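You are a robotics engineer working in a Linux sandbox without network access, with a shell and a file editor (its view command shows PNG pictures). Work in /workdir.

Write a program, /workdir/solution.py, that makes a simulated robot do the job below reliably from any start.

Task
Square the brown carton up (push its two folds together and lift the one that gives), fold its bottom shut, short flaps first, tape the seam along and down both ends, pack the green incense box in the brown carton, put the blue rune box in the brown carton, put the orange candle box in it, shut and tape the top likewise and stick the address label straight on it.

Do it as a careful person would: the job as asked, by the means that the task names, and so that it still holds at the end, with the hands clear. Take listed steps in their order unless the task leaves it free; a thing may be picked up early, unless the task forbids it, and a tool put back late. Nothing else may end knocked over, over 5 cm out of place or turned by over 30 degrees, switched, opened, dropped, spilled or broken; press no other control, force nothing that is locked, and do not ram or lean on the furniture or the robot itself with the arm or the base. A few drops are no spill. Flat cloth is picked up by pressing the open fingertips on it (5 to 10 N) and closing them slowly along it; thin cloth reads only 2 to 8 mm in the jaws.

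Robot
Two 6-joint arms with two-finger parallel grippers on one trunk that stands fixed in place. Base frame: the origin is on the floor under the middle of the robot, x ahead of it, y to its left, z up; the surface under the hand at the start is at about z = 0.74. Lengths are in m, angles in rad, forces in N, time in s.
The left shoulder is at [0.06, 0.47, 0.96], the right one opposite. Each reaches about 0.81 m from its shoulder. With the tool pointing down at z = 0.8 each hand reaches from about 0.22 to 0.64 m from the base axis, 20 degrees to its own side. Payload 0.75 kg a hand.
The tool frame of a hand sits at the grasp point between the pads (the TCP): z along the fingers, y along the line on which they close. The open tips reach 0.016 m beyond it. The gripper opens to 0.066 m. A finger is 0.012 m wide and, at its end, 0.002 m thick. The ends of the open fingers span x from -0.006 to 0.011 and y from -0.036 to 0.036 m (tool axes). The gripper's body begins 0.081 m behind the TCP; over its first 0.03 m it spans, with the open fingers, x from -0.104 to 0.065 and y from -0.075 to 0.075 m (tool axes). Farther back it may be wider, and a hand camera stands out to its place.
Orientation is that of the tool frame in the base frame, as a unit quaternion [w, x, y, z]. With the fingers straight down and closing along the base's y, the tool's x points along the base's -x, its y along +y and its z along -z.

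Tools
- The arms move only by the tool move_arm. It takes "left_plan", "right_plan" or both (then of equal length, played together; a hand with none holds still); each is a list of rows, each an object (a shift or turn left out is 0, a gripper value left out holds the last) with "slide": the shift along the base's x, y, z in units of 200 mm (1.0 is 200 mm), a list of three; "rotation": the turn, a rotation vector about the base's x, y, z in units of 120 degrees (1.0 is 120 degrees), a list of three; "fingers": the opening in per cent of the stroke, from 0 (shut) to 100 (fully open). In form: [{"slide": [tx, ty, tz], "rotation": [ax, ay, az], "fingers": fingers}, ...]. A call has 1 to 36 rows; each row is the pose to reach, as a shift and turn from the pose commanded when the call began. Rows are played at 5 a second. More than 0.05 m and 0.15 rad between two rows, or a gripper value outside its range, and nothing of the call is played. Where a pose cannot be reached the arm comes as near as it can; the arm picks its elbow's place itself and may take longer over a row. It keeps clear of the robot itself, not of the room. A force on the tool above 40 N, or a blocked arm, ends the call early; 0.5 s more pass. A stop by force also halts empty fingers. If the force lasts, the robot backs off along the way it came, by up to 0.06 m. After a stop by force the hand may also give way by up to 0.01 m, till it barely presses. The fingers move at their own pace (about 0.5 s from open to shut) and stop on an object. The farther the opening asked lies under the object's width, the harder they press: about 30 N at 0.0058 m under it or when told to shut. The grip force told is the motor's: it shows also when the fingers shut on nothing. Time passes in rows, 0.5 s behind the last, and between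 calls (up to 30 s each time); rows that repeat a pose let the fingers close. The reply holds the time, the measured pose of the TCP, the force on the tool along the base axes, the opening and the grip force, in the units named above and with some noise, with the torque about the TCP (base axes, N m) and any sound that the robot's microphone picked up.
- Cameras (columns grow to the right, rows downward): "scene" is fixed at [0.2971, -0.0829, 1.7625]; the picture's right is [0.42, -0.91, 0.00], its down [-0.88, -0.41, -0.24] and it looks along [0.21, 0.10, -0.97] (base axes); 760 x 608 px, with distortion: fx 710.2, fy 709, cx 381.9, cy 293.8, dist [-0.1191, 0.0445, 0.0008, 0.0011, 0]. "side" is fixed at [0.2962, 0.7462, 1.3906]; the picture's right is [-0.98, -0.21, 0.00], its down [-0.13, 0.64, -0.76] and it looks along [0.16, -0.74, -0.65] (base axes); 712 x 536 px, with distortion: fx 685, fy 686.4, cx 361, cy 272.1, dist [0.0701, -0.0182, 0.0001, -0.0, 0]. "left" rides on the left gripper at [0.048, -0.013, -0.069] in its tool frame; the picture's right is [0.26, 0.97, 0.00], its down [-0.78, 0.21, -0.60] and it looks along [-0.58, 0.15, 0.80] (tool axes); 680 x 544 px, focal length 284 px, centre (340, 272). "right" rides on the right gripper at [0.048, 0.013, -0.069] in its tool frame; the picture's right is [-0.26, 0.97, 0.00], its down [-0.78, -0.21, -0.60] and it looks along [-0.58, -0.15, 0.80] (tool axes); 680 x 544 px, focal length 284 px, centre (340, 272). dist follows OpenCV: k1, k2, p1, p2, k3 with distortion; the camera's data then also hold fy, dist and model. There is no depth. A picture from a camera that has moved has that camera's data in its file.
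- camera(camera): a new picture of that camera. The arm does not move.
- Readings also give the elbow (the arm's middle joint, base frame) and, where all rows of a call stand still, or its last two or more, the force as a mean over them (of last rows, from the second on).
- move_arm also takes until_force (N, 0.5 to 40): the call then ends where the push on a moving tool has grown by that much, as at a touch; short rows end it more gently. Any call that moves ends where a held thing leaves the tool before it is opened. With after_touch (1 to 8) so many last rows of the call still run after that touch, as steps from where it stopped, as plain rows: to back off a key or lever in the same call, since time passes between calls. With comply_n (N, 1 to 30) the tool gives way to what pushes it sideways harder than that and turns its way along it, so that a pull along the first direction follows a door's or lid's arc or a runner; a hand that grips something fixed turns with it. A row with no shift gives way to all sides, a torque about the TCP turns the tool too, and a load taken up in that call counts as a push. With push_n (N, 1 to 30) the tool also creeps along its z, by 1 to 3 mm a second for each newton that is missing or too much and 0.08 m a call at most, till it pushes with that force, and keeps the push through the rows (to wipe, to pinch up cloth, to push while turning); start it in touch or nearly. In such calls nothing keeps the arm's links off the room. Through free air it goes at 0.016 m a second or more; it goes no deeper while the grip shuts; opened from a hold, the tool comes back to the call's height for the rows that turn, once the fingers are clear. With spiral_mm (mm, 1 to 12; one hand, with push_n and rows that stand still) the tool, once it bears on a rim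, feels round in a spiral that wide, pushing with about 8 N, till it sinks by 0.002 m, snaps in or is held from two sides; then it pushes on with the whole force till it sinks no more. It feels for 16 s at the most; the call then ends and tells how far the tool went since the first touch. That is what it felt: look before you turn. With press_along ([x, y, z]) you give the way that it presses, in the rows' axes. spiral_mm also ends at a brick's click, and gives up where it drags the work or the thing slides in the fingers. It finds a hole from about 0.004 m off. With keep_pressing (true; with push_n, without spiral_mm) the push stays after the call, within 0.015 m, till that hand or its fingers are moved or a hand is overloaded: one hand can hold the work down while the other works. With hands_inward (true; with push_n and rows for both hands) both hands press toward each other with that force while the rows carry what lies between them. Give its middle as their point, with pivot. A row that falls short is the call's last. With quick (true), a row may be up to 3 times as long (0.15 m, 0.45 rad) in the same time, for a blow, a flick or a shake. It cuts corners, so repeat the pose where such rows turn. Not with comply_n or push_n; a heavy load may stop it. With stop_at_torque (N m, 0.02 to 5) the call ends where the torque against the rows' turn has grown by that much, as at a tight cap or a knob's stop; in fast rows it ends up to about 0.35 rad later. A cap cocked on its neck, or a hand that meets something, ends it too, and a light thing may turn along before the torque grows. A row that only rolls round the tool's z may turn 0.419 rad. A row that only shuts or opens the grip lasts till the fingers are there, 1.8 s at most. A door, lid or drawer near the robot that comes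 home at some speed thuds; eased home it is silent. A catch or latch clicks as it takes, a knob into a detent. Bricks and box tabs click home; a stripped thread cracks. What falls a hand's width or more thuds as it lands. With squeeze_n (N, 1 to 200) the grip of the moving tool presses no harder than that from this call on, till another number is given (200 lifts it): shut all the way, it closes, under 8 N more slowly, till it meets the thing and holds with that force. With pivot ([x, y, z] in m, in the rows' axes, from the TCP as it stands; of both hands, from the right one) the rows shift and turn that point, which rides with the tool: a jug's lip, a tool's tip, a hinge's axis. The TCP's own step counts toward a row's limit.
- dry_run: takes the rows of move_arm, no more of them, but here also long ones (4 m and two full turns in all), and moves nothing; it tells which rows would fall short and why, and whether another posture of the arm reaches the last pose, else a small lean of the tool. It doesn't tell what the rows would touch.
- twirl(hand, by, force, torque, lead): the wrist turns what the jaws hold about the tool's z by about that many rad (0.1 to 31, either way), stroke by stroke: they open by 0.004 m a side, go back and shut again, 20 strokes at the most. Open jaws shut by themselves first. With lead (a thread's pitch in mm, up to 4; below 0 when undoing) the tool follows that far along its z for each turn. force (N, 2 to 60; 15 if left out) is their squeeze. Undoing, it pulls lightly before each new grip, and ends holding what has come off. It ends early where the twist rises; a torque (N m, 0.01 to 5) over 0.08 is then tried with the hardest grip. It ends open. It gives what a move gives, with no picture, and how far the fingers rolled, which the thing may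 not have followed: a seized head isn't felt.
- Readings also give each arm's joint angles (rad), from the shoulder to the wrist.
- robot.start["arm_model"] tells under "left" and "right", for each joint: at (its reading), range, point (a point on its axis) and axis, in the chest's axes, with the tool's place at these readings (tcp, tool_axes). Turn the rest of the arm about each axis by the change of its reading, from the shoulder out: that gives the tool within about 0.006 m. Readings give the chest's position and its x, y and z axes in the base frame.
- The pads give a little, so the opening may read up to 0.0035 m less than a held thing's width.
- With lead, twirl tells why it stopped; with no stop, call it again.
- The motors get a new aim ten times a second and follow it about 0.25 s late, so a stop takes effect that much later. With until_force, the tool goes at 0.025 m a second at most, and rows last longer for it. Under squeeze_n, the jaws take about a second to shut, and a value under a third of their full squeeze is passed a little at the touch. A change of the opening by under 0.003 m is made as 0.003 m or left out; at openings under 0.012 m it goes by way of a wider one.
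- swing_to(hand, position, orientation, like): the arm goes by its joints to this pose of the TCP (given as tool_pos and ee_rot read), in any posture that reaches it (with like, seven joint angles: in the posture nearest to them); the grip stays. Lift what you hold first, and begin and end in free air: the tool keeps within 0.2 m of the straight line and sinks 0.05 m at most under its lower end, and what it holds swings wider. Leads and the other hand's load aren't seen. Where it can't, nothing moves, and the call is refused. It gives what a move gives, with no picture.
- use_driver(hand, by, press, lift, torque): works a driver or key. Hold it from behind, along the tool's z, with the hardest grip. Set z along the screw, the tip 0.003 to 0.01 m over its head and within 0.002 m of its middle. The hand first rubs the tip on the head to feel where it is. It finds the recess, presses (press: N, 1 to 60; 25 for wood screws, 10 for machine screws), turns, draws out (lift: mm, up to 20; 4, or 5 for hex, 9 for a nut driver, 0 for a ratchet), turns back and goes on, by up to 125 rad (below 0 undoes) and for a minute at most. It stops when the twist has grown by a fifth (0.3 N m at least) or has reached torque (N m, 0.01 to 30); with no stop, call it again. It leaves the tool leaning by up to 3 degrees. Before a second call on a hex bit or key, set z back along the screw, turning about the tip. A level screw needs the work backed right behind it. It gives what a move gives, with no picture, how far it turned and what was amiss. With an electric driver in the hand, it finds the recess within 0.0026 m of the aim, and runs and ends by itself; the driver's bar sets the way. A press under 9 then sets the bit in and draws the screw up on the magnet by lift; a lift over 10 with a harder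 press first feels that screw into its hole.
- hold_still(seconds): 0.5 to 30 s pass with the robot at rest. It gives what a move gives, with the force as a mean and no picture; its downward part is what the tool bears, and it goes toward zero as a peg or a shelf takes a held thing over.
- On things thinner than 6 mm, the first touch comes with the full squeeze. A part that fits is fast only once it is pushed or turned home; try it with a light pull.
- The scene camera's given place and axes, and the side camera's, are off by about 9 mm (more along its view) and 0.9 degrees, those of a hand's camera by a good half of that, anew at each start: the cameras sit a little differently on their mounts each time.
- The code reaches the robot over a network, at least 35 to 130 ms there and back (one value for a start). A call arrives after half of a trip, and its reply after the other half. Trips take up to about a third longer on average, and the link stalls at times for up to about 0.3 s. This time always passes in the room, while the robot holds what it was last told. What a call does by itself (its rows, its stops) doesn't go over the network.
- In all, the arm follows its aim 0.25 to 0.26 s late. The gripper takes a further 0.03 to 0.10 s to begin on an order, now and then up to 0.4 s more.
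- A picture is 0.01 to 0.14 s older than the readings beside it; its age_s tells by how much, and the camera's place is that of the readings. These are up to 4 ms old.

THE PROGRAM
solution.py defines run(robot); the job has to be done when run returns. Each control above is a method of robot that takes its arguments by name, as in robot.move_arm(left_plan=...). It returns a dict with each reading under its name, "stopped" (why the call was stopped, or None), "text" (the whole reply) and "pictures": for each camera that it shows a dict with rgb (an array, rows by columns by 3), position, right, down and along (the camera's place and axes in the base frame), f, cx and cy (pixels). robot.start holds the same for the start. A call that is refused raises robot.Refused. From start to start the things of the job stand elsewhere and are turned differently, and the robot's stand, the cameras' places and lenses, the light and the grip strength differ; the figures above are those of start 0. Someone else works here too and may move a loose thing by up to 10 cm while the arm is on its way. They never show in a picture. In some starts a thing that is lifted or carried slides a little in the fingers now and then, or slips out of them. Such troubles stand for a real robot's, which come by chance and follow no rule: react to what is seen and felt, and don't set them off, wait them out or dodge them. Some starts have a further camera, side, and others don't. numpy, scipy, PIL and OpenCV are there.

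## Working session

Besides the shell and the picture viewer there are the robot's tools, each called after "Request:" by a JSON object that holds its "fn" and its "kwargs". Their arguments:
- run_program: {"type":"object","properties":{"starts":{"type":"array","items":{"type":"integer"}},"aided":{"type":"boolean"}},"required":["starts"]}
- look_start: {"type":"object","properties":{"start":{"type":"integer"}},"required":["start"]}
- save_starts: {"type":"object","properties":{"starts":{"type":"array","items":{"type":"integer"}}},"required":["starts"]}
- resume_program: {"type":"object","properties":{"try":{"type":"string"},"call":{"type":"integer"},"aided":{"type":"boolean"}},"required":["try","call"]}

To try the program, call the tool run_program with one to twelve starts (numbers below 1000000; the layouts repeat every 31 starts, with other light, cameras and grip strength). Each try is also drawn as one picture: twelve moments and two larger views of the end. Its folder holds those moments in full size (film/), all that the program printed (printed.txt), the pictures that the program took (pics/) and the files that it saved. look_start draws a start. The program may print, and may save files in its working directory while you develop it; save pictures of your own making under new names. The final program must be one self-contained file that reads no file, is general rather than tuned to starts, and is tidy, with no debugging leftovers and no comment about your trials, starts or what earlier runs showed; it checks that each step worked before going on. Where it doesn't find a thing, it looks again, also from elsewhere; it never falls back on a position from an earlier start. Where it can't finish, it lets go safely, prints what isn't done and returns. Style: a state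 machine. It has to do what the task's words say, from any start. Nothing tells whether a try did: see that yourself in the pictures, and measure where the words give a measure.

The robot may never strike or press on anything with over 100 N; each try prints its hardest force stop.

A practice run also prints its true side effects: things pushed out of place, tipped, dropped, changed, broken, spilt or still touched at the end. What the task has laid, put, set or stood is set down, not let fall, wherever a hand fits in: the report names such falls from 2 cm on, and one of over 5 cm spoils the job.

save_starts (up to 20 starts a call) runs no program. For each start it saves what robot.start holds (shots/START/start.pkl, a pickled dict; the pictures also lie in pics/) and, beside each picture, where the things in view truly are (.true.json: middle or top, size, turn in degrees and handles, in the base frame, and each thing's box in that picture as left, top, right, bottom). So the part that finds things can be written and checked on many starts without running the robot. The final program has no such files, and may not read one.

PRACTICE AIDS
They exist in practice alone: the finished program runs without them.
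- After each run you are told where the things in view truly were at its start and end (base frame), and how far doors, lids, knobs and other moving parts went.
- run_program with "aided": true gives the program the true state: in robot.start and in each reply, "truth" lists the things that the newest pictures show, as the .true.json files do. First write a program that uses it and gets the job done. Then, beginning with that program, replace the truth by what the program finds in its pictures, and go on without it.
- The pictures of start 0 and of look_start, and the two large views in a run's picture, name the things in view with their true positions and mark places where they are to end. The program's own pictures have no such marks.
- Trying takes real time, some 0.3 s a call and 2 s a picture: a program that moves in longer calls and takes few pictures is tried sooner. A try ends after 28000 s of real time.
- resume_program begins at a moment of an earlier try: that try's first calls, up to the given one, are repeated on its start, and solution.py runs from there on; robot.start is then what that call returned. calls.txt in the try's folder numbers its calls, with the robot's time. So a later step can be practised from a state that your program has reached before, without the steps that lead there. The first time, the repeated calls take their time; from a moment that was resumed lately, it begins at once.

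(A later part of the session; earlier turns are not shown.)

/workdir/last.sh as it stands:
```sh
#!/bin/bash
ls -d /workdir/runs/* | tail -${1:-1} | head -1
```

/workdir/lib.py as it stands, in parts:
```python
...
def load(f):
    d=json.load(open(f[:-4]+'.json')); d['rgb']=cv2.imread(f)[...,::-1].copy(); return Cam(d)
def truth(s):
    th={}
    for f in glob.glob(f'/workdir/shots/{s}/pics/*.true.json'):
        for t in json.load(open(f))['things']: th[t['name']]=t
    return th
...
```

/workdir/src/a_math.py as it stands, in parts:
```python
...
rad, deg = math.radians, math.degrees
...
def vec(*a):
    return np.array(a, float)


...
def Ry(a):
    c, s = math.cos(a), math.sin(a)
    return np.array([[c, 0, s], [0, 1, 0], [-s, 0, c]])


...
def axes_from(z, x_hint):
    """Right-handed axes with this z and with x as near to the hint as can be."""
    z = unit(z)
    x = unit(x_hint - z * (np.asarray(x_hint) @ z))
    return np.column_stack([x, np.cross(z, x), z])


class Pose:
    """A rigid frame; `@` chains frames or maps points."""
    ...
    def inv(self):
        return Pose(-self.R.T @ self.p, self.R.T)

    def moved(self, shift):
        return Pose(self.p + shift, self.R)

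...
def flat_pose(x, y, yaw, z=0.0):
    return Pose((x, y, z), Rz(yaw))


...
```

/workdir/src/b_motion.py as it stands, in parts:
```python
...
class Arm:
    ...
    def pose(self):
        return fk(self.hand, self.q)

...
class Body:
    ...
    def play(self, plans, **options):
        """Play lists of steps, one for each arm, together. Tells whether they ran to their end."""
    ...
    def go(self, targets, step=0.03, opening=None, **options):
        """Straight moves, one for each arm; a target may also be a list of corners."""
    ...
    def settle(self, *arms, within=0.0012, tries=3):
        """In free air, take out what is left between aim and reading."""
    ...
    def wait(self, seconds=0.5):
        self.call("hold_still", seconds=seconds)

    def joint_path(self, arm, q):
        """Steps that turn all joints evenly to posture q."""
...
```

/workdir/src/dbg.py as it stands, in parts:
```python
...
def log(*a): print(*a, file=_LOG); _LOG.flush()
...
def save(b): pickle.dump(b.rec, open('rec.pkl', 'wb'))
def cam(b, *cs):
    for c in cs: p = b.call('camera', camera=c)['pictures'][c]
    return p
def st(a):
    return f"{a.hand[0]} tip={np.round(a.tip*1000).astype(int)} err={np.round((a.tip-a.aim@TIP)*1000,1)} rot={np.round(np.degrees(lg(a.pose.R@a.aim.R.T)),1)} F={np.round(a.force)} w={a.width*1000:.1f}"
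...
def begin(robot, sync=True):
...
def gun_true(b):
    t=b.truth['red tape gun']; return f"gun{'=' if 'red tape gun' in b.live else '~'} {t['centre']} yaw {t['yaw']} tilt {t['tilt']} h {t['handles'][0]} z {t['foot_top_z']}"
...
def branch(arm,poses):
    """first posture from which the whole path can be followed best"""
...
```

```bash
cd /workdir; cat src/c_things.py src/dbg.py mk.sh sl.sh show.sh
```

```text
# ------------------------------------------------------------------ things

TABLE = 0.74
LENGTH, WIDTH, HEIGHT, BOARD, FLAP = 0.22, 0.15, 0.101, 0.0035, 0.075
WALLS = ("front", "left", "back", "right")
HINGE = {"front": 0.0513, "back": 0.0513, "left": 0.0472, "right": 0.0472}
LYING = np.column_stack([Y, Z, X])


class Block:
    """A box shape: the pose of its middle and its size."""

    def __init__(self, pose, size, name=""):
        self.pose, self.half, self.name = pose, np.asarray(size, float) / 2, name

    def distance(self, points):
        """Signed distance of points from its surface."""
        d = np.abs((points - self.pose.p) @ self.pose.R) - self.half
        return np.linalg.norm(np.maximum(d, 0), axis=-1) + np.minimum(d.max(axis=-1), 0)

    def corners(self):
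        return self.pose @ (self.half * np.array([[a, b, c] for a in (-1, 1) for b in (-1, 1) for c in (-1, 1)]))


class Carton:
    """The carton, about the middle of its walls: x along it to the left wall, y to the back wall, z to the top."""

    def __init__(self, pose, skew=90.0, flaps=None):
        self.pose, self.skew = pose, skew
        self.flaps = dict(flaps or {})      # degrees folded, by (wall, +1 top or -1 bottom)

    def wall_frames(self):
        """For each wall its width and a frame on its inner face, with x along it and y pointing out."""
        across = vec(-math.cos(rad(self.skew)), math.sin(rad(self.skew)), 0)
        table = {"front": (-across * WIDTH / 2, -X, LENGTH), "back": (across * WIDTH / 2, X, LENGTH),
                 "left": (X * LENGTH / 2, -across, WIDTH), "right": (-X * LENGTH / 2, across, WIDTH)}
        return {wall: (self.pose @ Pose(p, np.column_stack([x, np.cross(Z, x), Z])), width)
                for wall, (p, x, width) in table.items()}

    def plates(self):
        plates = {}
        for wall, (frame, width) in self.wall_frames().items():
            plates[wall] = Block(frame @ Pose(Y * BOARD / 2), (width, BOARD, HEIGHT), "carton")
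            for end in (1, -1):
                hinge = frame @ Pose(Z * end * HINGE[wall] + Y * BOARD / 2, Rx(end * rad(self.flaps.get((wall, end), 0.0))))
                plates[wall, end] = Block(hinge @ Pose(Z * end * FLAP / 2), (width - 0.004, BOARD, FLAP), "carton")
        return plates


# ---- debugging aids (experiments only)
import pickle
np.set_printoptions(precision=4, suppress=True, linewidth=170)
_LOG = open('log.txt', 'w')
def log(*a): print(*a, file=_LOG); _LOG.flush()
_call = Body.call
def _dcall(self, name, **kw):
    if not hasattr(self, 'rec'): self.rec = []; self.truth = {t['name']: t for t in self.robot.start.get('truth', [])}; self.live = set()
    r = _call(self, name, **kw)
    for t in r.get('truth', []): self.truth[t['name']] = t
    self.live = {t['name'] for t in r.get('truth', [])}
    self.rec.append((name, kw, {k: v for k, v in r.items() if k != 'pictures'}, {h: (a.sent.p, a.sent.R, a.goal, a.offsets) for h, a in self.arms.items()}))
    if r.get('stopped'): log(len(self.rec), 'STOP', r['stopped'][:150])
    for k in r:
        if 'sound' in k or 'hear' in k or 'micro' in k: log(len(self.rec), k, r[k])
    return r
Body.call = _dcall
def save(b): pickle.dump(b.rec, open('rec.pkl', 'wb'))
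def cam(b, *cs):
    for c in cs: p = b.call('camera', camera=c)['pictures'][c]
    return p
def st(a):
    return f"{a.hand[0]} tip={np.round(a.tip*1000).astype(int)} err={np.round((a.tip-a.aim@TIP)*1000,1)} rot={np.round(np.degrees(lg(a.pose.R@a.aim.R.T)),1)} F={np.round(a.force)} w={a.width*1000:.1f}"
def cart(b):
    T = b.truth; s = f'#{len(b.rec)} '
    if 'brown carton' in T: t = T['brown carton']; s += f"C{'=' if 'brown carton' in b.live else '~'}{t['centre']} yaw {t['yaw']} tilt {t['tilt']} "
    for n, t in sorted(T.items()):
        if 'now' in t and n in b.live and (abs(t['now']) > 1.5) and n!='brown carton back wall': s += ''.join(w[0] for w in n.split()[2:]) + '=' + str(int(t['now'])) + ' '
    return s
def best(arm, pose):
    c = [q for q in ik(arm.hand, pose) if slack(q) > 0.02]
    return min(c, key=lambda q: np.abs(q - arm.goal).sum())
def jgo(b, arm, pose): return b.play({arm: b.joint_path(arm, best(arm, pose))})
OFF6 = {'left': np.radians([1.3, 1., -1.3, -3.6, 0.3, -1.3]), 'right': np.radians([0.5, 0.1, 0, -1.7, 0.5, -5.6])}
def begin(robot, sync=True):
    b = Body(robot)
    for h, a in b.arms.items(): a.offsets = OFF6[h]; a.goal = a.q
    if sync:
        for a in b.arms.values(): b.swing(a, a.q + vec(0, -0.03, 0, 0, 0, 0))
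    else:
        for a in b.arms.values():
            a.sent = fk(a.hand, a.read + sag_and_friction(a.hand, a.read)[0])
        b.wait()
    return b
def touch(b, arms):
    """lower onto the table, give the height error"""
    pass
def gun_true(b):
    t=b.truth['red tape gun']; return f"gun{'=' if 'red tape gun' in b.live else '~'} {t['centre']} yaw {t['yaw']} tilt {t['tilt']} h {t['handles'][0]} z {t['foot_top_z']}"
def names(b): return [t for n,t in b.truth.items() if n in b.live and not any(k in n for k in('carton','box','board','cloth','feeder','label','gun'))]
def branch(arm,poses):
    """first posture from which the whole path can be followed best"""
    out=[]
    for q0 in ik(arm.hand,poses[0]):
        q=q0; s=slack(q); e=0
        for a,c in zip(poses,poses[1:]):
            for p in line(a,c,0.03):
                q=follow(arm.hand,q,p); s=min(s,slack(q)); g=fk(arm.hand,q).gap(p); e=max(e,g[0]+0.2*g[1])
        out.append((min(s,0.25)-100*max(0,e-0.001)-0.02*np.abs(q0-arm.goal).sum(),s,e,q0,q))
    out.sort(key=lambda x:-x[0]); log(arm.hand,'branch slack %.2f err %.4f'%out[0][1:3],np.degrees(out[0][3]).round(),np.degrees(out[0][4]).round())
    return out[0][3]
def true_carton(b,quiet=False):
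    T={n:b.truth[n] for n in b.live}; th=None; flaps={}; pts={}
    for n,t in T.items():
        w=n.split()
        if n=='brown carton': pts['front']=t['centre']
        elif n.startswith('brown carton') and w[-1]=='wall': pts[w[2]]=t['centre']; th=180-t['now'] if w[2]=='back' else t['now']
        elif n.startswith('brown carton') and w[-1]=='flap': k=(w[2],1 if w[3]=='top' else -1); flaps[k]=t['now']; pts[k]=t['centre']
    old=getattr(b,'tc',None)
    if th is None: th=old.skew if old else 90
    if old: flaps={**old.flaps,**flaps}
    if len(pts)<3: log('carton not seen'); return old
    c=Carton(Pose(),th,flaps); P=c.plates(); a=np.array([P[k].pose.p for k in pts]); d=np.array(list(pts.values()))
    R=Rotation.align_vectors(d-d.mean(0),a-a.mean(0))[0].as_matrix(); c.pose=Pose(d.mean(0)-R@a.mean(0),R); b.tc=c
    if not quiet: log(f"#{len(b.rec)} TC {np.round(c.pose.p*1e3)} head {deg(c.pose.yaw):.1f} z {np.round(R[:,2],2)} skew {th:.1f} rms {np.abs(c.pose@a-d).max()*1e3:.1f}",' '.join(f"{k[0][0]}{'bt'[k[1]>0]}{'=' if k in pts else '~'}{v:.0f}" for k,v in sorted(flaps.items(),key=lambda x:(x[0][1],x[0][0])) if abs(v)>2))
    return c
def camT(hand):
    s=SIDE[hand]; M=np.column_stack([[0.26*s,0.97,0],[-0.78,0.21*s,-0.60],[-0.58,0.15*s,0.80]]); u,_,vt=np.linalg.svd(M)
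    return Pose((0.048,-0.013*s,-0.069),u@vt)
def look_at(b,a,eye,target,down):
    z=unit(np.asarray(target)-eye); R=axes_from(z,np.cross(down,z)); jgo(b,a,Pose(eye,R)@camT(a.hand).inv()); b.settle(a); return cam(b,a.hand)
#!/bin/bash
cat src/a_math.py src/b_motion.py src/c_things.py src/dbg.py "$@" > solution.py; python3 -m py_compile solution.py
#!/bin/bash
d=$(./last.sh); cut -c1-200 $d/log.txt; tail -8 $d/printed.txt | cut -c1-300
[ $# -gt 0 ] && python3 crop.py "$@"
#!/bin/bash
# show.sh [cols] [scale] [grep]
d=$(./last.sh); cut -c1-220 $d/log.txt; cat $d/printed.txt | tail -8 | cut -c1-300
python3 mosaic.py v/m.png ${1:-4} ${2:-0.6} $(ls $d/pics/*.png | grep -v /000_ | grep -E "${3:-.}" | tail -${4:-12})
```

```bash
cd /workdir; cat ex/sq.py ex/fl.py ex/fl2.py ex/fl3.py ex/gun.py
```

```text
FC=vec(-0.003,0,0.016); RC=vec(0.0095,0,0.016)
def at_pt(p,R,pt): return Pose(p-R@pt,R)
def cpose(b):
    t=b.truth['brown carton']; return flat_pose(t['centre'][0],t['centre'][1],rad(t['yaw']+90),0.74)
def rep(b,t): log(t,st(b.left)); log('   ',st(b.right)); log('   ',cart(b))
def pushes(b,plans,**k):
    """plans: {arm:[(pose,force,point)]}"""
    out={}
    for a,pl in plans.items():
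        q=a.goal; out[a]=[]
        for pose,f,pt in pl:
            q=follow(a.hand,q,pose); out[a].append(Step(q,None,(f,pt)))
    return b.play(out,**k)
def ang(b):
    if 'brown carton left wall' in b.live: return b.truth['brown carton left wall']['now']
    if 'brown carton right wall' in b.live: return b.truth['brown carton right wall']['now']
    if 'brown carton back wall' in b.live: return 180-b.truth['brown carton back wall']['now']
    return -1
def parts(b):
    for n in sorted(b.live):
        t=b.truth[n]
        if 'carton' in n: log('   ',n[13:],t.get('centre',t.get('top')),t.get('now',''),t.get('yaw',''),t.get('tilt',''))
def square(b,C,shift=-0.05,zr=0.007,top=121):
    L,R=b.left,b.right
    dz={L:0.,R:0.}
    def rp(y,z,lean=18): return at_pt(C@vec(0,y,z+dz[R]),C.R@aim(90,lean),FC)
    def lp(y,z,lean=16): return at_pt(C@vec(0,y,z+dz[L]+0.0125*math.sin(rad(lean))),C.R@aim(-90,lean),FC)
    def fc(a): return C.inv()@(a.pose@FC)
    b.go({R:rp(-0.275,0.03),L:lp(0.125,0.026)},opening=0.0); b.settle(L,R); cam(b,'side')
    b.go({R:rp(-0.272,0.008),L:lp(0.122,0.004)},0.01)
    b.go({R:rp(-0.272,-0.001),L:lp(0.122,-0.005)},0.003)
    for a in(L,R): dz[a]=(a.pose@RC)[2]-0.74
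    b.go({R:rp(-0.272,zr+0.002),L:lp(0.122,0.0)}); b.go({R:rp(-0.268,zr)}); b.settle(R,within=0.0006)
    def at(th,F,inl=0,outr=0):
        t=rad(min(th,88)); p=rad(max(0,th-88))
        Ky,Kz=-0.11-0.15*math.cos(t),0.15*math.sin(t)+0.0035
        Ay,Az=-0.11+0.22*math.cos(p),0.22*math.sin(p)
        sh=shift*(1-math.cos(t))
        d=C.R@unit(vec(0,Ay-Ky,Az+0.0035-Kz))
        return (rp(Ky+sh-outr,Kz-0.0087+zr+outr*0.3,np.interp(th,[100,135],[18,30])),d*F,FC),(lp(Ay+sh-inl,Az,np.interp(th,[35,88],[16,46])),-d*F*vec(1,1,min(1,p*10))-Z*np.interp(th,[10,40,80,85],[3,1.5,1.5,0]),FC)
    def do(seq,name):
        a=[at(*x) for x in seq]; pushes(b,{R:[x[0] for x in a],L:[x[1] for x in a]})
        d=norm(fc(L)-fc(R)); th=deg(math.acos(min(1,(d*d-0.22**2-0.15**2)/0.066)))+1.2
        log(name,'th(d)=%.1f'%th,'eL',np.round((L.tip-L.aim@TIP)*1e3),'eR',np.round((R.tip-R.aim@TIP)*1e3),ang(b),cart(b)[-40:])
        return th
    pushes(b,{R:[(rp(y,zr),Z*0,FC) for y in(-0.265,-0.262,-0.26)],L:[(lp(y,0),-Z*3,FC) for y in(0.118,0.114,0.11)]})
    do([(2,f) for f in(2,4,6,8)],'press')
    do([(3,8),(4,9),(5,10),(6,11),(6,12),(6,13)],'lift')
    do([(t,13.5) for t in np.arange(7.5,24.1,1.5)],24)
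    do([(t,np.interp(t,[24,35,50,80],[13,8,4,2])) for t in range(26,81,2)],80)
    do([(t,2) for t in range(82,131,2)],130); do([(132,3),(134,4),(135,5),(135,5)],135)
    do([(135,3),(135,1)]+[(t,0.5) for t in range(133,104,-2)],'ease')
    for u0 in(0,0.5): do([(105-17*u,0,0.012*u,0.012*u) for u in np.linspace(u0,u0+0.5,7)[1:]],'ease')
    b.go({R:R.aim.moved(C.R@vec(0,-0.03,0.02)),L:L.aim.moved(C.R@vec(0,0.03,0.002))},0.008); rep(b,'free')
    b.go({R:R.aim.moved(C.R@vec(0,-0.08,0.05)),L:[L.aim.moved(C.R@vec(0,0.02,0.05)),L.aim.moved(C.R@vec(0,0.1,0.16))]}); cam(b,'side','scene'); log(cart(b),ang(b))
def turn(b,K0,K1,o0=-45,gam=35,N=7,up=0.0):
    """K: centre of the walls, y along the length; turned by +90 deg about its y."""
    L,R=b.left,b.right
    G={}
    for a in(L,R):
        Rt=Ry(rad(o0))@aim(-90*a.side,90-gam)
        G[a]=at_pt(vec(0,0.1135*a.side,up),Rt,FC)
    def out(a,d): return (K0@G[a]).moved(K0.R@Y*a.side*d)
    for a in(L,R):
        q=best(a,out(a,0.05).moved(Z*0.1)); log(np.degrees(q)); b.play({a:b.joint_path(a,q)})
    b.go({a:out(a,0.025) for a in G},opening=0.066); b.settle(L,R); cam(b,'side')
    def hold(K,f): return {a:(K@G[a],-K.R@Y*a.side*f+Z*0.5*min(1,f/N),FC) for a in G}
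    def do(seq,name):
        h=[hold(*x) for x in seq]; pushes(b,{a:[x[a] for x in h] for a in G}); rep(b,name)
    b.go({a:out(a,0) for a in G},0.006)
    do([(K0,N*i/4) for i in range(1,5)],'squeeze')
    def mid(u):
        K=K0.toward(K1,u); t=u*math.pi/2
        low=0.0785*math.cos(t)+0.1265*math.sin(t)
        K.p[2]=0.74+low+0.012
        return K
    do([(K0.toward(mid(0),u),N) for u in(0.5,1)]+[(mid(u),N) for u in np.linspace(0,0.5,9)[1:]],'half'); cam(b,'side')
    do([(mid(u),N) for u in np.linspace(0.5,1,9)[1:]],'turned')
    do([(mid(1).toward(K1,u),N) for u in(0.3,0.6,0.8,1)],'down'); cam(b,'side')
    do([(K1,N*i/4) for i in range(3,-1,-1)],'ease')
    b.go({a:(K1@G[a]).moved(K1.R@Y*a.side*0.03) for a in G},0.008)
    b.go({a:(K1@G[a]).moved(K1.R@Y*a.side*0.09+Z*0.1+vec(-0.05,0,0)) for a in G}); cam(b,'side','scene'); true_carton(b)
def flap_grip(a,al,h,beta,s=0.055):
    """tool in the lying carton's frame (origin: centre of walls; flaps toward -x)"""
    return Pose((-0.0475,0.11175*a.side,0))@Pose(R=Rz(-a.side*rad(beta)))@Pose((-s,0,h),aim(0,90-al))
def stand(b,K0,K1,al=25,h=0.015,beta=22,foot=0.1265):
    L,R=b.left,b.right; A=(L,R)
    def back(a,d): T=K0@flap_grip(a,al,h,0); return T.moved(-T.R[:,2]*d)
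    for a in A:
        q=branch(a,[back(a,0.06).moved(Z*0.08),back(a,0),K0.toward(K1,0.5).moved(Z*0.04)@flap_grip(a,al,h,beta),K1.moved(Z*0.01)@flap_grip(a,al,h,beta)]); b.play({a:b.joint_path(a,q)})
    b.go({a:back(a,0.06) for a in A},opening=0.04); b.settle(L,R); cam(b,'side')
    b.go({a:back(a,0) for a in A},0.015); rep(b,'at')
    b.play({a:[Step(a.goal,0.0)]*2 for a in A}); rep(b,'grip')
    def mid(u):
        K=K0.toward(K1,u); t=u*math.pi/2
        K.p[2]=0.74+0.0785*math.cos(t)+foot*math.sin(t)+0.01
        return K
    def do(seq,name): b.trace({a:[K@flap_grip(a,al,h,bb) for K,bb in seq] for a in A}); rep(b,name)
    do([(K0.toward(mid(0),u),0) for u in(0.5,1)]+[(mid(u),beta*min(1,2*u)) for u in np.linspace(0,0.5,9)[1:]],'half'); cam(b,'side')
    do([(mid(u),beta) for u in np.linspace(0.5,1,9)[1:]],'turned'); log([np.degrees(a.q).round() for a in A])
    b.settle(L,R); rep(b,'settled')
    do([(mid(1).toward(K1,u),beta) for u in(0.3,0.6,0.8,1)],'down'); cam(b,'side')
    b.play({a:[Step(a.goal,0.066)]*2 for a in A}); rep(b,'open')
    b.go({a:[a.aim.moved(-a.aim.R[:,2]*0.045),at_tip(vec(0.35,0.25*a.side,1.02),aim(-50*a.side,10))] for a in A}); cam(b,'side','scene'); true_carton(b)
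def upframe(c):
    """frame at the top of the walls, z up, x along the seam toward the left"""
    x=c.pose.R[:,0]; x=x if x@vec(-0.5,1,0)>0 else -x
    return flat_pose(c.pose.p[0],c.pose.p[1],math.atan2(x[1],x[0]),c.pose.p[2]+0.0505)
def fl(b):
    return ' '.join(f"{''.join(w[0] for w in n.split()[2:4])}={b.truth[n]['now']:.0f}" for n in sorted(b.live) if n.endswith('flap') and abs(b.truth[n]['now'])>1.5)+f' skew {ang(b):.1f}'
def short_flaps(b,U,ends,r=0.055):
    L,R=b.left,b.right; A=(L,R)
    def at(a,f,off=0.0):
        t=rad(f); s=a.side
        p=vec(s*(0.11-r*math.sin(t)+(0.0035+off)*math.cos(t)),0,-0.0033+r*math.cos(t)+(0.0035+off)*math.sin(t))
        return at_pt(U@p,U.R@aim(180 if s>0 else 0,np.interp(f,[0,60,110],[45,35,25])),vec(np.interp(f,[30,70],[-0.003,0.006]),0,0.016))
    for a in A:
        q=branch(a,[at(a,-25).moved(Z*0.05),at(a,0),at(a,90),at(a,120)]); st_=b.joint_path(a,q); st_[0].opening=0; b.play({a:st_})
    b.go({a:at(a,-25) for a in A}); cam(b,'side','scene'); f0=-25
    for e in ends:
        b.trace({a:[at(a,f) for f in np.linspace(f0,e,int((e-f0)/7)+2)[1:]] for a in A}); log('at',e,fl(b)); rep(b,''); cam(b,'side')
        f0=e-50
        b.trace({a:[at(a,f) for f in np.linspace(e,f0,8)[1:]] for a in A}); log('  rest',fl(b))
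    b.go({a:at(a,0).moved(Z*0.05+U.R@X*a.side*0.05) for a in A}); cam(b,'side','scene'); true_carton(b)
MID=vec(0.004,0,0.016)
def short2(b,U,ends,r=0.052):
    L,R=b.left,b.right; A=(L,R)
    def at(a,f,F=0.0):
        t=rad(f); s=a.side
        p=vec(s*(0.11-r*math.sin(t)+0.0035*math.cos(t)),0,-0.0033+r*math.cos(t)+0.0035*math.sin(t)); n=vec(-s*math.cos(t),0,-math.sin(t))
        lean=np.interp(f,[0,80,105,130,150],[45,45,38,26,10]); pt=vec(np.interp(f,[30,60],[-0.003,0.0095]),0,0.016)
        return at_pt(U@p,U.R@aim(180 if s>0 else 0,lean),pt),U.R@n*F,pt
    for a in A:
        q=branch(a,[at(a,-25)[0].moved(Z*0.05),at(a,0)[0],at(a,90)[0],at(a,140)[0]]); st_=b.joint_path(a,q); st_[0].opening=0; b.play({a:st_})
    b.go({a:at(a,-25)[0] for a in A}); b.settle(L,R); cam(b,'side','scene'); f0=-25; rest=-8
    for e in ends:
        pushes(b,{a:[at(a,f,np.interp(f-rest,[0,10,45],[0,2.5,7])) for f in np.linspace(f0,e,int((e-f0)/7)+2)[1:]] for a in A}); log('at',e,fl(b)); rep(b,''); cam(b,'side')
        f0=e-60; rest=e-42
        pushes(b,{a:[at(a,f,0) for f in np.linspace(e,f0,8)[1:]] for a in A}); log('  rest',fl(b))
    b.go({a:[at(a,60)[0],at(a,60)[0].moved(Z*0.08+U.R@X*a.side*0.1)] for a in A}); cam(b,'side','scene'); true_carton(b)
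def long2(b,U,ends,r=0.058,x=0.0):
    L,R=b.left,b.right; A=(L,R)
    def at(a,f,F=0.0):
        t=rad(f); s=-a.side
        p=vec(x+a.side*np.interp(f,[30,80],[0,0.015]),s*(0.075-r*math.sin(t)+0.0035*math.cos(t)),0.0008+r*math.cos(t)+0.0035*math.sin(t)); n=vec(0,-s*math.cos(t),-math.sin(t))
        Rt=aim(172,48) if a is L else aim(-22,48)
        return at_pt(U@p,U.R@Rt,MID),U.R@n*F,MID
    for a in A:
        q=branch(a,[at(a,-20)[0].moved(Z*0.035),at(a,0)[0],at(a,90)[0]]); st_=b.joint_path(a,q); st_[0].opening=0; b.play({a:st_})
    b.go({a:at(a,-20)[0] for a in A}); b.settle(L,R); cam(b,'side','scene'); f0=-20
    for e in ends:
        pushes(b,{a:[at(a,f,np.interp(f,[-5,5,90],[0,1.5,4])) for f in np.linspace(f0,e,int((e-f0)/6)+2)[1:]] for a in A}); log('at',e,fl(b)); rep(b,''); cam(b,'side')
        f0=e
        if e>30 and 'bb' in fl(b) and b.truth['brown carton back bottom flap']['now']<e-35: break
    pushes(b,{a:[at(a,f,0) for f in np.linspace(f0,min(f0-30,30),10)[1:]] for a in A}); log('  rest',fl(b))
    b.go({a:a.aim.moved(Z*0.05+U.R@X*a.side*0.1) for a in A}); cam(b,'side','scene'); true_carton(b)
def bridge(b,U,rest=73):
    L,R=b.left,b.right; A=(L,R)
    FAR=vec(0.003,0.0345,0.016)
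    def r_(n): log(n,fl(b)); log('    ',st(L)); log('    ',st(R)); true_carton(b)
    def w(x,z,lam,F=0): return at_pt(U@vec(x,-0.008,z),U.R@aim(180,lam,90),FAR),-Z*F,vec(0,0,0.016)
    def lf(s,f,x,F=0.0,r=0.058,a=R):
        t=rad(f); p=vec(x,s*(0.07675-r*math.sin(t)+0.00175*math.cos(t)),0.0008+r*math.cos(t)+0.00175*math.sin(t)); n=vec(0,-s*math.cos(t),-math.sin(t))
        Rt=aim(175,48) if a is L else aim(-25,50)
        return at_pt(U@p,U.R@Rt,MID),U.R@n*F,MID
    def pin(f,back=0,V=0):
        F=U@Pose((0,0.07675,0.0008),Rx(rad(f))); T=F@Pose((-0.085,0,0.05),aim(0,60))
        return T.moved(-T.R[:,2]*back),-Z*V,T.inv()@(F@vec(-0.06,0,0))
    q=branch(L,[w(-0.055,0.09,25)[0],w(-0.05,0,20)[0]]); st_=b.joint_path(L,q); st_[0].opening=0.066; b.play({L:st_})
    q=branch(R,[pin(0,0.06)[0],pin(0)[0],pin(65)[0]]); st_=b.joint_path(R,q); st_[0].opening=0.04; b.play({R:st_})
    b.settle(R); b.go({R:pin(0)[0]},0.015); b.grip(R,0); pushes(b,{R:[pin(0,0,4)]}); r_('pinched')
    b.go({L:w(-0.055,0.03,25)[0]}); b.settle(L); cam(b,'side')
    pushes(b,{L:[w(-0.055+0.002*u,0.03-0.04*u,25-3*u,2*u) for u in np.linspace(0,1,7)[1:]]}); r_('held'); cam(b,'side'); f0=0
    for e in(15,30,50):
        pushes(b,{R:[pin(f,0,5) for f in np.linspace(f0,e,int((e-f0)/6)+2)[1:]]}); r_('at %d'%e); f0=e
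    cam(b,'side')
    b.go({L:[w(-0.051,0.03,22)[0].moved(-U.R@Y*0.008),w(-0.03,0.13,22)[0].moved(-U.R@Y*0.01)]},0.012); r_('out'); cam(b,'side')
    pushes(b,{R:[pin(f,0,5) for f in (55,60,65)]}); r_('at 65')
    b.go({L:w(0.1,0.15,30)[0]})
    q=branch(L,[lf(-1,-20,0.02,a=L)[0].moved(Z*0.035),lf(-1,0,0.02,a=L)[0],lf(-1,90,0.02,a=L)[0]]); st_=b.joint_path(L,q); st_[0].opening=0; b.play({L:st_}); f0=-20
    b.go({L:lf(-1,-20,0.0,a=L)[0]})
    for e in(20,50,90,105):
        pushes(b,{L:[lf(-1,f,0.0+0.02*f/100,np.interp(f,[-5,5,90],[0,1,4]),a=L) for f in np.linspace(f0,e,int((e-f0)/6)+2)[1:]]}); r_('at %d'%e); f0=e
    cam(b,'side')
    pushes(b,{R:[pin(f,0,2) for f in (55,45,38)]}); b.grip(R,0.02); b.go({R:[pin(38,0.07)[0],pin(38,0.07)[0].moved(Z*0.04+U.R@Y*0.03)]}); r_('let go')
    b.go({R:lf(1,15,-0.025)[0]},opening=0.0); f0=15
    for e in(60,90,105):
        pushes(b,{R:[lf(1,f,-0.025,np.interp(f,[30,40,90],[0,1,4])) for f in np.linspace(f0,e,int((e-f0)/6)+2)[1:]]}); r_('at %d'%e); f0=e
    cam(b,'side')
    pushes(b,{L:[lf(-1,f,0.02,a=L) for f in np.linspace(100,30,9)],R:[lf(1,f,-0.025) for f in np.linspace(100,30,9)]}); r_('rest')
    b.go({a:a.aim.moved(Z*0.05+U.R@X*a.side*0.1) for a in A}); cam(b,'side','scene'); true_carton(b)
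def gunR(th,psi):
    t=vec(math.cos(rad(th)),math.sin(rad(th)),0); gx=-(math.cos(rad(psi))*t+math.sin(rad(psi))*Z); gz=-np.cross(t,Z)
    return np.column_stack([gx,np.cross(gz,gx),gz])
GRIP=Pose((-0.178,0.032,-0.007),Ry(rad(10))@axes_from(-Z,X))
GUN6=flat_pose(0.569,-0.523,rad(27),0.778)@Pose((0.141,-0.05,0))
def take_gun(b):
    R=b.right; T=GUN6@GRIP
    q=branch(R,[T.moved(Z*0.12),T]); b.play({R:b.joint_path(R,q)}); b.go({R:T.moved(Z*0.06)},opening=0.045); b.settle(R); b.go({R:T},0.015); log(st(R))
    b.grip(R,0); R.load=(5.9,GRIP.inv()@vec(-0.12,0.04,0))
    b.go({R:T.moved(Z*0.03)},0.008); b.go({R:T.moved(Z*0.2)},0.015)
def gun_err(b):
    t=b.truth['red tape gun']; G=b.right.pose@GRIP.inv()
    return f"gun{'=' if 'red tape gun' in b.live else '~'} dc={np.round(G.R.T@(t['centre']-G@vec(-0.141,0.05,0))*1000)} dh={np.round(G.R.T@(t['handles'][0]-G@vec(-0.235,0.032,0))*1000)} w={b.right.width*1000:.1f}"
def pin(U,f,back=0,V=0):
    F=U@Pose((0,0.07675,0.0008),Rx(rad(f))); T=F@Pose((-0.085,0,0.05),aim(0,60))
    return T.moved(-T.R[:,2]*back),-Z*V,T.inv()@(F@vec(-0.06,0,0))
```

View /workdir/v/m.png

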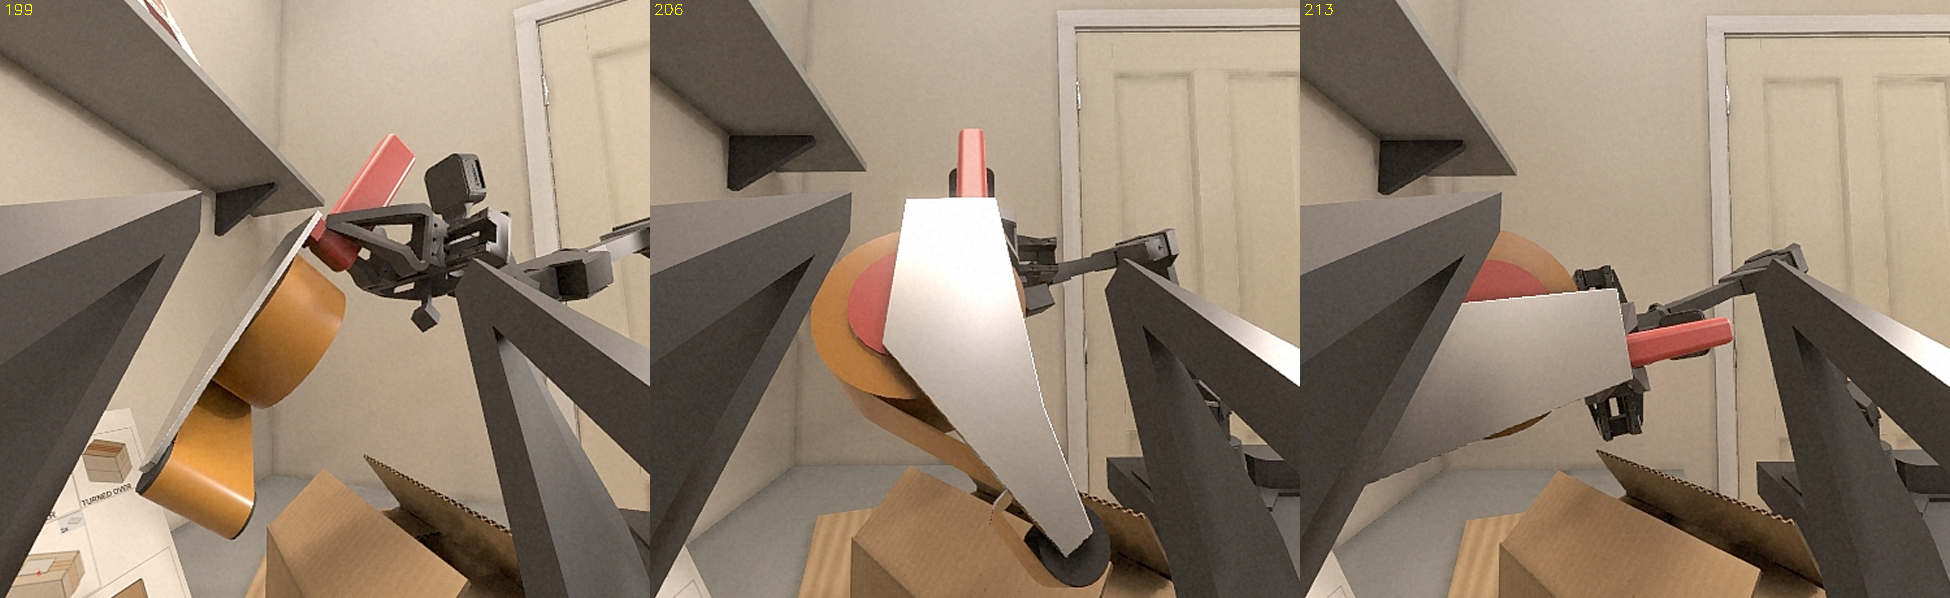

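```bash
cd /workdir; cat ex/e23.py ex/e24.py; cat an10.py; cat lib.py crop.py; ls runs/042_start6 runs/042_start6/pics; cat runs/042_start6/log.txt; python3 -c "
import json
for t in json.load(open('shots/6/pics/000_scene.true.json'))['things']: print(t)"
```

```text
def run(robot):
    b=begin(robot); L,R=b.left,b.right
    cam(b,'side','scene'); U=upframe(true_carton(b)); U1=flat_pose(0.42,-0.04,rad(140),U.p[2])
    b.go({L:at_tip(vec(0.4,0.3,1.05),aim(-50,20))})
    q=branch(R,[pin(U,48,0.06)[0],pin(U,48)[0],pin(U1,48)[0],pin(U1,48,0.06)[0]]); st_=b.joint_path(R,q); st_[0].opening=0.025; b.play({R:st_})
    b.settle(R); b.go({R:pin(U,48)[0]},0.015); b.grip(R,0)
    b.trace({R:[pin(U.toward(U1,u).moved(Z*0.003),48)[0] for u in np.linspace(0,1,14)]+[pin(U1,48)[0]]}); b.settle(R); true_carton(b)
    b.grip(R,0.025); b.go({R:[pin(U1,48,0.07)[0],pin(U1,48,0.07)[0].moved(vec(-0.03,-0.1,0.05))]}); cam(b,'side','scene'); true_carton(b)
    take_gun(b); cam(b,'scene'); log(gun_err(b),st(R))
    U=upframe(b.tc)
    def G(x,z,psi): return Pose(U@vec(x,0,z),gunR(deg(U.yaw),psi))@GRIP
    q=branch(R,[G(-0.2,0.02,95),G(-0.126,-0.055,95),G(0,0.012,80),G(0.126,0,25),G(0.126,-0.055,25)])
    b.play({R:b.joint_path(R,q)}); b.settle(R); cam(b,'side','scene'); log(gun_err(b),st(R))
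    save(b)
def run(robot):
    b=begin(robot,False); L,R=b.left,b.right; R.load=(5.9,GRIP.inv()@vec(-0.12,0.04,0))
    b.swing(L,L.q+vec(0,-0.03,0,0,0,0)); b.swing(R,R.q+vec(0,-0.03,0,0,0,0))
    b.play({L:[Step(L.goal,0.066)]})
    c=vec(0.45,-0.03,1.12)
    for th,psi in((140,90),(180,90),(180,10)):
        T=Pose(c+vec(0,-0.03,0.06 if psi>45 else -0.03),gunR(th,psi)@GRIP.R)
        jgo(b,R,T); b.settle(R)
        look_at(b,L,vec(0.36,0.2,1.08) if th==140 else vec(0.45,0.2,1.1),c,-Z); log(gun_err(b))
exec(open('an8.py').read().split("if __name__")[0])
print('t        ',' '.join(f'{t:8d}' for t in range(90,181,10)))
for beta in(-35,-20,-10,0):
    G=grip(beta)@Pose(R=Rz(math.pi))
    for top in(0.92,0.846):
      print('beta',beta,'top',top)
      for xc,yc in((0.38,0),(0.44,0),(0.38,-0.06),(0.44,-0.06),(0.5,-0.06)):
        row=[]
        for t in range(90,181,10):
            r=score(path(xc,yc,t,top,G))
            row.append('   far  ' if r is None else f'{deg(r[0]):4.0f}/{deg(r[1]):3.0f}')
        print(xc,f'{yc:5.2f}',' '.join(row))
import json,glob,pickle,sys,os
exec(open('/workdir/src/kin.py').read()); exec(open('/workdir/src/cam0.py').read())
from mosaic import mosaic
def load(f):
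    d=json.load(open(f[:-4]+'.json')); d['rgb']=cv2.imread(f)[...,::-1].copy(); return Cam(d)
def truth(s):
    th={}
    for f in glob.glob(f'/workdir/shots/{s}/pics/*.true.json'):
        for t in json.load(open(f))['things']: th[t['name']]=t
    return th
def grid(im,res,step=0.02):
    im=im.copy(); h,w=im.shape[:2]; k=step/res
    for i in range(-40,41):
        x=int(round(w/2+i*k)); y=int(round(h/2-i*k))
        ov=im.copy(); cv2.line(ov,(x,0),(x,h),(0,255,255),1); cv2.line(ov,(0,y),(w,y),(0,255,255),1); im=cv2.addWeighted(ov,0.3,im,0.7,0)
        cv2.putText(im,str(int(round(i*step*1000))),(x+1,h-4),0,0.35,(255,255,0),1); cv2.putText(im,str(int(round(i*step*1000))),(2,y-1),0,0.35,(255,255,0),1)
    return im
import sys,cv2,numpy as np,glob,subprocess,re
d=subprocess.check_output('./last.sh').decode().strip()
cam=sys.argv[1]; x0,y0,x1,y1=map(int,sys.argv[2].split(',')); cols=int(sys.argv[3]); sc=float(sys.argv[4]); sel=sys.argv[5] if len(sys.argv)>5 else '-12:'
fs=[f for f in sorted(glob.glob(d+f'/pics/*_{cam}.png')) if '/000_' not in f]
fs=eval(f'fs[{sel}]') if ':' in sel else [fs[int(i)] for i in sel.split(',')]
T=[]
for f in fs:
    im=cv2.imread(f)[y0:y1,x0:x1]; im=cv2.resize(im,None,fx=sc,fy=sc,interpolation=cv2.INTER_CUBIC if sc>1 else cv2.INTER_AREA); im=(255*(im/255.)**0.75).astype('u1')
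    cv2.putText(im,f.split('/')[-1][:3],(3,14),0,0.5,(0,255,255),1); T.append(im)
cols=min(cols,len(T))
while len(T)%cols: T.append(T[0]*0)
cv2.imwrite('v/m.png',np.vstack([np.hstack(T[i:i+cols]) for i in range(0,len(T),cols)]))
runs/042_start6:
calls.txt
film
film.png
log.txt
pics
printed.txt
solution.py

runs/042_start6/pics:
190_scene.json
190_scene.png
199_left.json
199_left.png
206_left.json
206_left.png
213_left.json
213_left.png
gun= dc=[  7.   0. -31.] dh=[24.  2. 21.] w=21.8
gun= dc=[  7.   0. -30.] dh=[23.  1. 21.] w=21.8
gun= dc=[  8.  -0. -30.] dh=[24.  0. 22.] w=21.8
{'name': 'brown carton', 'centre': [0.465, 0.035, 0.742], 'size': [0.22, 0.101, 0.004], 'yaw': -90.0, 'tilt': 0, 'foot_top_z': [0.74, 0.743]}
{'name': 'green incense box', 'centre': [0.488, 0.293, 0.762], 'size': [0.15, 0.036, 0.026], 'yaw': -78.0, 'tilt': 0, 'foot_top_z': [0.749, 0.775], 'box': [96, 270, 120, 285]}
{'name': 'brown carton inside', 'top': [0.42, 0.035, 0.818], 'size': [0.208, 0.138], 'yaw': -90.0}
{'name': 'blue rune box', 'centre': [0.417, -0.432, 0.765], 'size': [0.085, 0.052, 0.032], 'yaw': -78.0, 'tilt': 0, 'foot_top_z': [0.749, 0.781], 'box': [572, 321, 638, 366]}
{'name': 'orange candle box', 'centre': [0.508, -0.388, 0.774], 'size': [0.055, 0.055, 0.05], 'yaw': -67.0, 'tilt': 0, 'foot_top_z': [0.749, 0.799], 'box': [550, 259, 604, 310]}
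{'name': 'address label', 'centre': [0.622, 0.315, 0.824], 'size': [0.076, 0.114, 0.0], 'yaw': -81.0, 'tilt': 0, 'foot_top_z': [0.823, 0.825], 'box': [109, 152, 157, 223]}
{'name': 'brown carton back bottom flap', 'centre': [0.376, -0.115, 0.751], 'handles': [[0.346, -0.151, 0.751]], 'moves': 'turns', 'axis': [0.0, -1.0, 0.0], 'pivot': [0.414, -0.115, 0.751], 'now': 0.0, 'shut_open': [90.0, 0.0], 'box': [327, 336, 468, 391]}
{'name': 'brown carton left bottom flap', 'centre': [0.38, 0.07, 0.748], 'handles': [[0.35, 0.046, 0.749]], 'moves': 'turns', 'axis': [0.0, -1.0, 0.03], 'pivot': [0.418, 0.07, 0.748], 'now': 0.0, 'shut_open': [90.0, 0.0], 'box': [230, 331, 327, 382]}
{'name': 'brown carton front bottom flap', 'centre': [0.376, 0.035, 0.742], 'handles': [[0.346, 0.071, 0.742]], 'moves': 'turns', 'axis': [0.0, 1.0, 0.0], 'pivot': [0.414, 0.035, 0.742], 'now': 0.0, 'shut_open': [90.0, 0.0], 'box': [231, 337, 370, 387]}
{'name': 'brown carton back wall', 'centre': [0.465, -0.115, 0.751], 'moves': 'turns', 'axis': [-1.0, 0.0, 0.0], 'pivot': [0.465, -0.225, 0.749], 'now': 178.0, 'shut_open': [90.0, 0.0], 'box': [328, 274, 471, 337]}
{'name': 'brown carton left wall', 'centre': [0.465, 0.07, 0.748], 'moves': 'turns', 'axis': [-1.0, 0.0, 0.0], 'pivot': [0.465, -0.005, 0.749], 'now': 2.0, 'shut_open': [90.0, 0.0], 'box': [236, 273, 333, 334]}
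{'name': 'brown carton left top flap', 'centre': [0.55, 0.07, 0.748], 'handles': [[0.58, 0.07, 0.748]], 'moves': 'turns', 'axis': [0.0, 1.0, -0.03], 'pivot': [0.512, 0.07, 0.748], 'now': 0.0, 'shut_open': [90.0, 0.0], 'box': [241, 230, 334, 276]}
{'name': 'brown carton back top flap', 'centre': [0.554, -0.115, 0.751], 'handles': [[0.584, -0.115, 0.751]], 'moves': 'turns', 'axis': [0.0, 1.0, 0.0], 'pivot': [0.516, -0.115, 0.751], 'now': 0.0, 'shut_open': [90.0, 0.0], 'box': [335, 230, 469, 279]}
{'name': 'brown carton front top flap', 'centre': [0.554, 0.035, 0.742], 'handles': [[0.584, 0.035, 0.742]], 'moves': 'turns', 'axis': [0.0, -1.0, 0.0], 'pivot': [0.516, 0.035, 0.742], 'now': 0.0, 'shut_open': [90.0, 0.0], 'box': [247, 229, 338, 276]}
{'name': 'order board', 'centre': [0.587, 0.309, 0.744], 'size': [0.19, 0.26, 0.009], 'yaw': -81.0, 'tilt': 0, 'foot_top_z': [0.74, 0.749], 'box': [91, 151, 208, 290]}
```

View /workdir/shots/6/pics/000_scene.png

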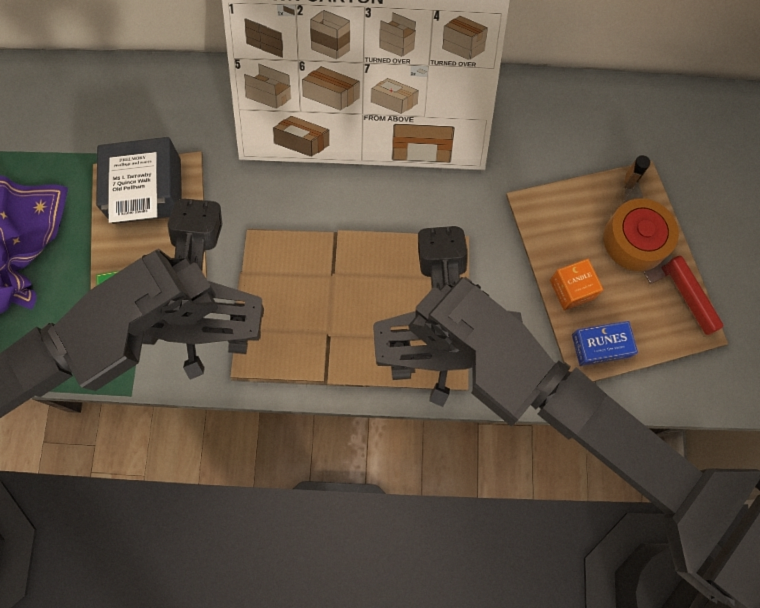

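```bash
cd /workdir; sed -n 120,160p runs/041_start6/calls.txt | cut -c1-150; cat runs/041_start6/log.txt; cat an8.py
```

```text
120 160.7 s move_arm
121 162.1 s move_arm
122 162.1 s camera
123 162.2 s camera
124 163.0 s swing_to
125 163.8 s swing_to
126 163.8 s camera
127 163.9 s camera
128 166.1 s move_arm
129 168.3 s move_arm
130 169.1 s move_arm
131 170.6 s move_arm
132 171.8 s move_arm
133 175.5 s move_arm
134 176.2 s move_arm
135 177.1 s move_arm
136 178.0 s move_arm
137 179.2 s move_arm
138 182.8 s move_arm
139 182.8 s camera
140 182.9 s camera
141 190.7 s move_arm
142 191.7 s move_arm
143 192.8 s move_arm
144 193.6 s move_arm
145 194.5 s move_arm
146 195.3 s move_arm
147 197.0 s move_arm
148 198.2 s move_arm
149 199.5 s move_arm
150 202.5 s move_arm
151 202.5 s camera
152 208.5 s move_arm
153 209.3 s move_arm
154 209.3 s camera
155 209.4 s camera
#4 TC [423.  11. 866.] head 96.1 z [ 0.  0. -1.] skew 90.1 rms 0.6 bb=52 fb=48 lb=87 rb=87
right branch slack 0.03 err 0.1466 [ 22.  34.  83.  69.  88. -66.] [ 23.  68.   4.  71. 124. -38.]
#13 TC [389. -51. 871.] head 133.6 z [ 0.01  0.04 -1.  ] skew 90.0 rms 0.5 bb=52 fb=48 lb=87 rb=87
#17 TC [ 429. -126.  866.] head 132.8 z [ 0.  0. -1.] skew 89.9 rms 0.8 bb=51 fb=39 lb=87 rb=87
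right branch slack 0.40 err 0.0000 [ -8.  37.  67.  -6.  84. 146.] [ -8.  47.  73.  -6.  68. 148.]
r tip=[ 541 -562  761] err=[-3.1 -6.1  5.9] rot=[-0.5  0.2 -0.6] F=[-4. -2. 10.] w=45.6
gun= dc=[ 10.  -0. -24.] dh=[22.  1. 20.] w=21.9 r tip=[ 543 -558  956] err=[-0.4 -2.1  1. ] rot=[ 0.2 -0.  -0.6] F=[ 2.  1. -8.] w=21.9
right branch slack 0.67 err 0.0001 [  5.  16. 105. -47. -54.  44.] [ 81.  32. 109.  33. -60. -86.]
gun= dc=[ 10.  -1. -30.] dh=[24. -1. 18.] w=21.8 r tip=[ 614 -292 1112] err=[-0.1 -0.7  0.7] rot=[-0.  -0.5 -0.1] F=[11.  1. -6.] w=21.8
exec(open('src/a_math.py').read()); exec(open('ex/gun.py').read())
import sys
def grip(beta,gx=-0.175): return Pose((gx,0.032,-0.005),Ry(-rad(beta))@axes_from(-Z,-X))
def path(xc,yc,t,top,G,psi=(95,80,25,45)):
    d=vec(math.cos(rad(t)),math.sin(rad(t)),0); c=vec(xc,yc,top); h=0.1135+0.0125
    pts=[(-h,-0.055,psi[0]),(-h,0,psi[0]),(-0.11,0.0125,psi[0]),(0,0.0125,psi[1]),(0.11,0.0125,psi[2]+5),(h,0,psi[2]),(h,-0.055,psi[2]),(h+0.01,-0.055,psi[3])]
    P=[]
    for a,b in zip(pts,pts[1:]):
        n=max(1,int(max(math.hypot(a[0]-b[0],a[1]-b[1])/0.01,abs(a[2]-b[2])/4)))
        for u in np.arange(n)/n:
            s,z,p=np.array(a)*(1-u)+np.array(b)*u; P.append(Pose(c+d*s+Z*z,gunR(t,p))@G)
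    return P
def score(P):
    best=None
    Q=[ik('right',p) for p in P]
    if not all(Q): return None
    for k in(0,1):
        q=Q[0][k]; qs=[q]
        for c in Q[1:]:
            c=[x+np.r_[0,0,0,np.round((q-x)[3]/2/np.pi)*2*np.pi,0,np.round((q-x)[5]/2/np.pi)*2*np.pi] for x in c]
            q=min(c,key=lambda x:np.abs(x-q).sum()); qs.append(q)
        qs=np.array(qs); s=min(slack(q) for q in qs); v=np.abs(np.diff(qs,axis=0)).max()
        if best is None or min(s,0.2)-v>min(best[0],0.2)-best[1]: best=(s,v,qs)
    return best
if __name__=='__main__':
  for beta in(0,20,35,45):
    G=grip(beta)
    for top in(0.92,0.846):
      print('beta',beta,'top',top)
      for xc,yc in((0.38,0),(0.44,0),(0.38,-0.06),(0.44,-0.06),(0.5,-0.06)):
        row=[]
        for t in range(110,201,10):
            r=score(path(xc,yc,t,top,G))
            row.append('   far  ' if r is None else f'{deg(r[0]):4.0f}/{deg(r[1]):3.0f}')
        print(xc,f'{yc:5.2f}',' '.join(row))
```

```bash
cd /workdir; python3 - <<'E'
import pickle,glob
for f in sorted(glob.glob('runs/*/rec.pkl')):
    try: r=pickle.load(open(f,'rb'))
    except Exception as e: continue
    m=[max(x[2].get(h+'_finger_force',0) for x in r) for h in('left','right')]
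    print(f.split('/')[1],m,end='; ')
E
cat > ex/e25.py <<'E'
def gun_frame(b):
    t=b.truth['red tape gun']; return flat_pose(t['centre'][0],t['centre'][1],rad(t['yaw']),0.778)@Pose((0.141,-0.05,0))
def run(robot):
    b=begin(robot); L,R=b.left,b.right
    cam(b,'scene')
    for gx,beta,gz in((-0.186,0,-0.009),(-0.178,15,-0.009),(-0.172,22,-0.009),(-0.2,0,-0.012)):
        G=gun_frame(b); log(gun_true(b))
        grip=Pose((gx,0.032,gz),Ry(-rad(beta))@axes_from(-Z,X)); T=G@grip
        q=branch(R,[T.moved(Z*0.12),T]); b.play({R:b.joint_path(R,q)}); b.go({R:T.moved(Z*0.05)},opening=0.04); b.settle(R); b.go({R:T.moved(Z*0.01)},0.015); b.settle(R); b.go({R:T.moved(-Z*0.001)},0.004); log(gx,beta,st(R))
        b.grip(R,0); log(st(R),R.squeeze); g0=G.inv()@R.pose; R.load=(5.9,grip.inv()@vec(-0.12,0.04,0))
        b.go({R:T.moved(Z*0.1)},0.03)
        for i in range(3):
            cam(b,'scene'); t=b.truth['red tape gun']; E=R.pose@g0.inv(); log('   ',b.reply['time'],t['tilt'],t['centre'],t['handles'][0],np.round(E.R[:,2],3),R.width); b.wait(1.5)
        b.go({R:T.moved(Z*0.04)},0.02); R.load=None; b.go({R:T},0.006); b.grip(R,0.04); b.go({R:[T.moved(Z*0.12),T.moved(vec(-0.15,0.1,0.2))]}); cam(b,'scene')
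    log(gun_true(b)); save(b)
E
./mk.sh ex/sq.py ex/gun.py ex/e25.py
```

```text
004_start16 [0.2, 0.2]; 005_start6 [26.0, 26.4]; 006_start13 [0.2, 0.3]; 006_start6 [0.2, 0.2]; 007_start37 [0.2, 0.2]; 007_start6 [0.2, 0.2]; 008_start0 [0.2, 0.1]; 008_start16 [0.2, 0.1]; 008_start20 [0.2, 0.2]; 009_start6 [0.7, 0.4]; 010_start6 [0.1, 33.5]; 011_start6 [0.2, 33.6]; 012_start6 [25.9, 33.7]; 013_start6 [26.0, 33.5]; 014_start6 [26.3, 0.5]; 015_start6 [0.4, 0.5]; 016_start6 [0.4, 0.5]; 017_start6 [1.7, 0.4]; 018_start6 [3.1, 0.2]; 019_start6 [1.9, 0.9]; 020_start6 [26.1, 26.5]; 021_start6 [26.0, 26.7]; 022_start6 [26.1, 26.6]; 023_start6 [26.1, 26.5]; 024_start6 [26.0, 26.2]; 025_start6 [25.8, 26.2]; 026_start6 [26.3, 26.5]; 027_start6 [26.1, 26.1]; 028_start6 [33.0, 33.5]; 030_start6 [33.2, 33.1]; 031_start6 [23.5, 25.4]; 033_start6 [23.5, 25.7]; 035_start6 [25.1, 26.1]; 036_start6 [33.5, 25.0]; 037_start6 [23.6, 25.0]; 038_start6 [23.6, 25.0]; 039_start6 [24.7, 24.9]; 040_start6 [26.2, 33.7]; 041_start6 [26.4, 33.5]; 
```

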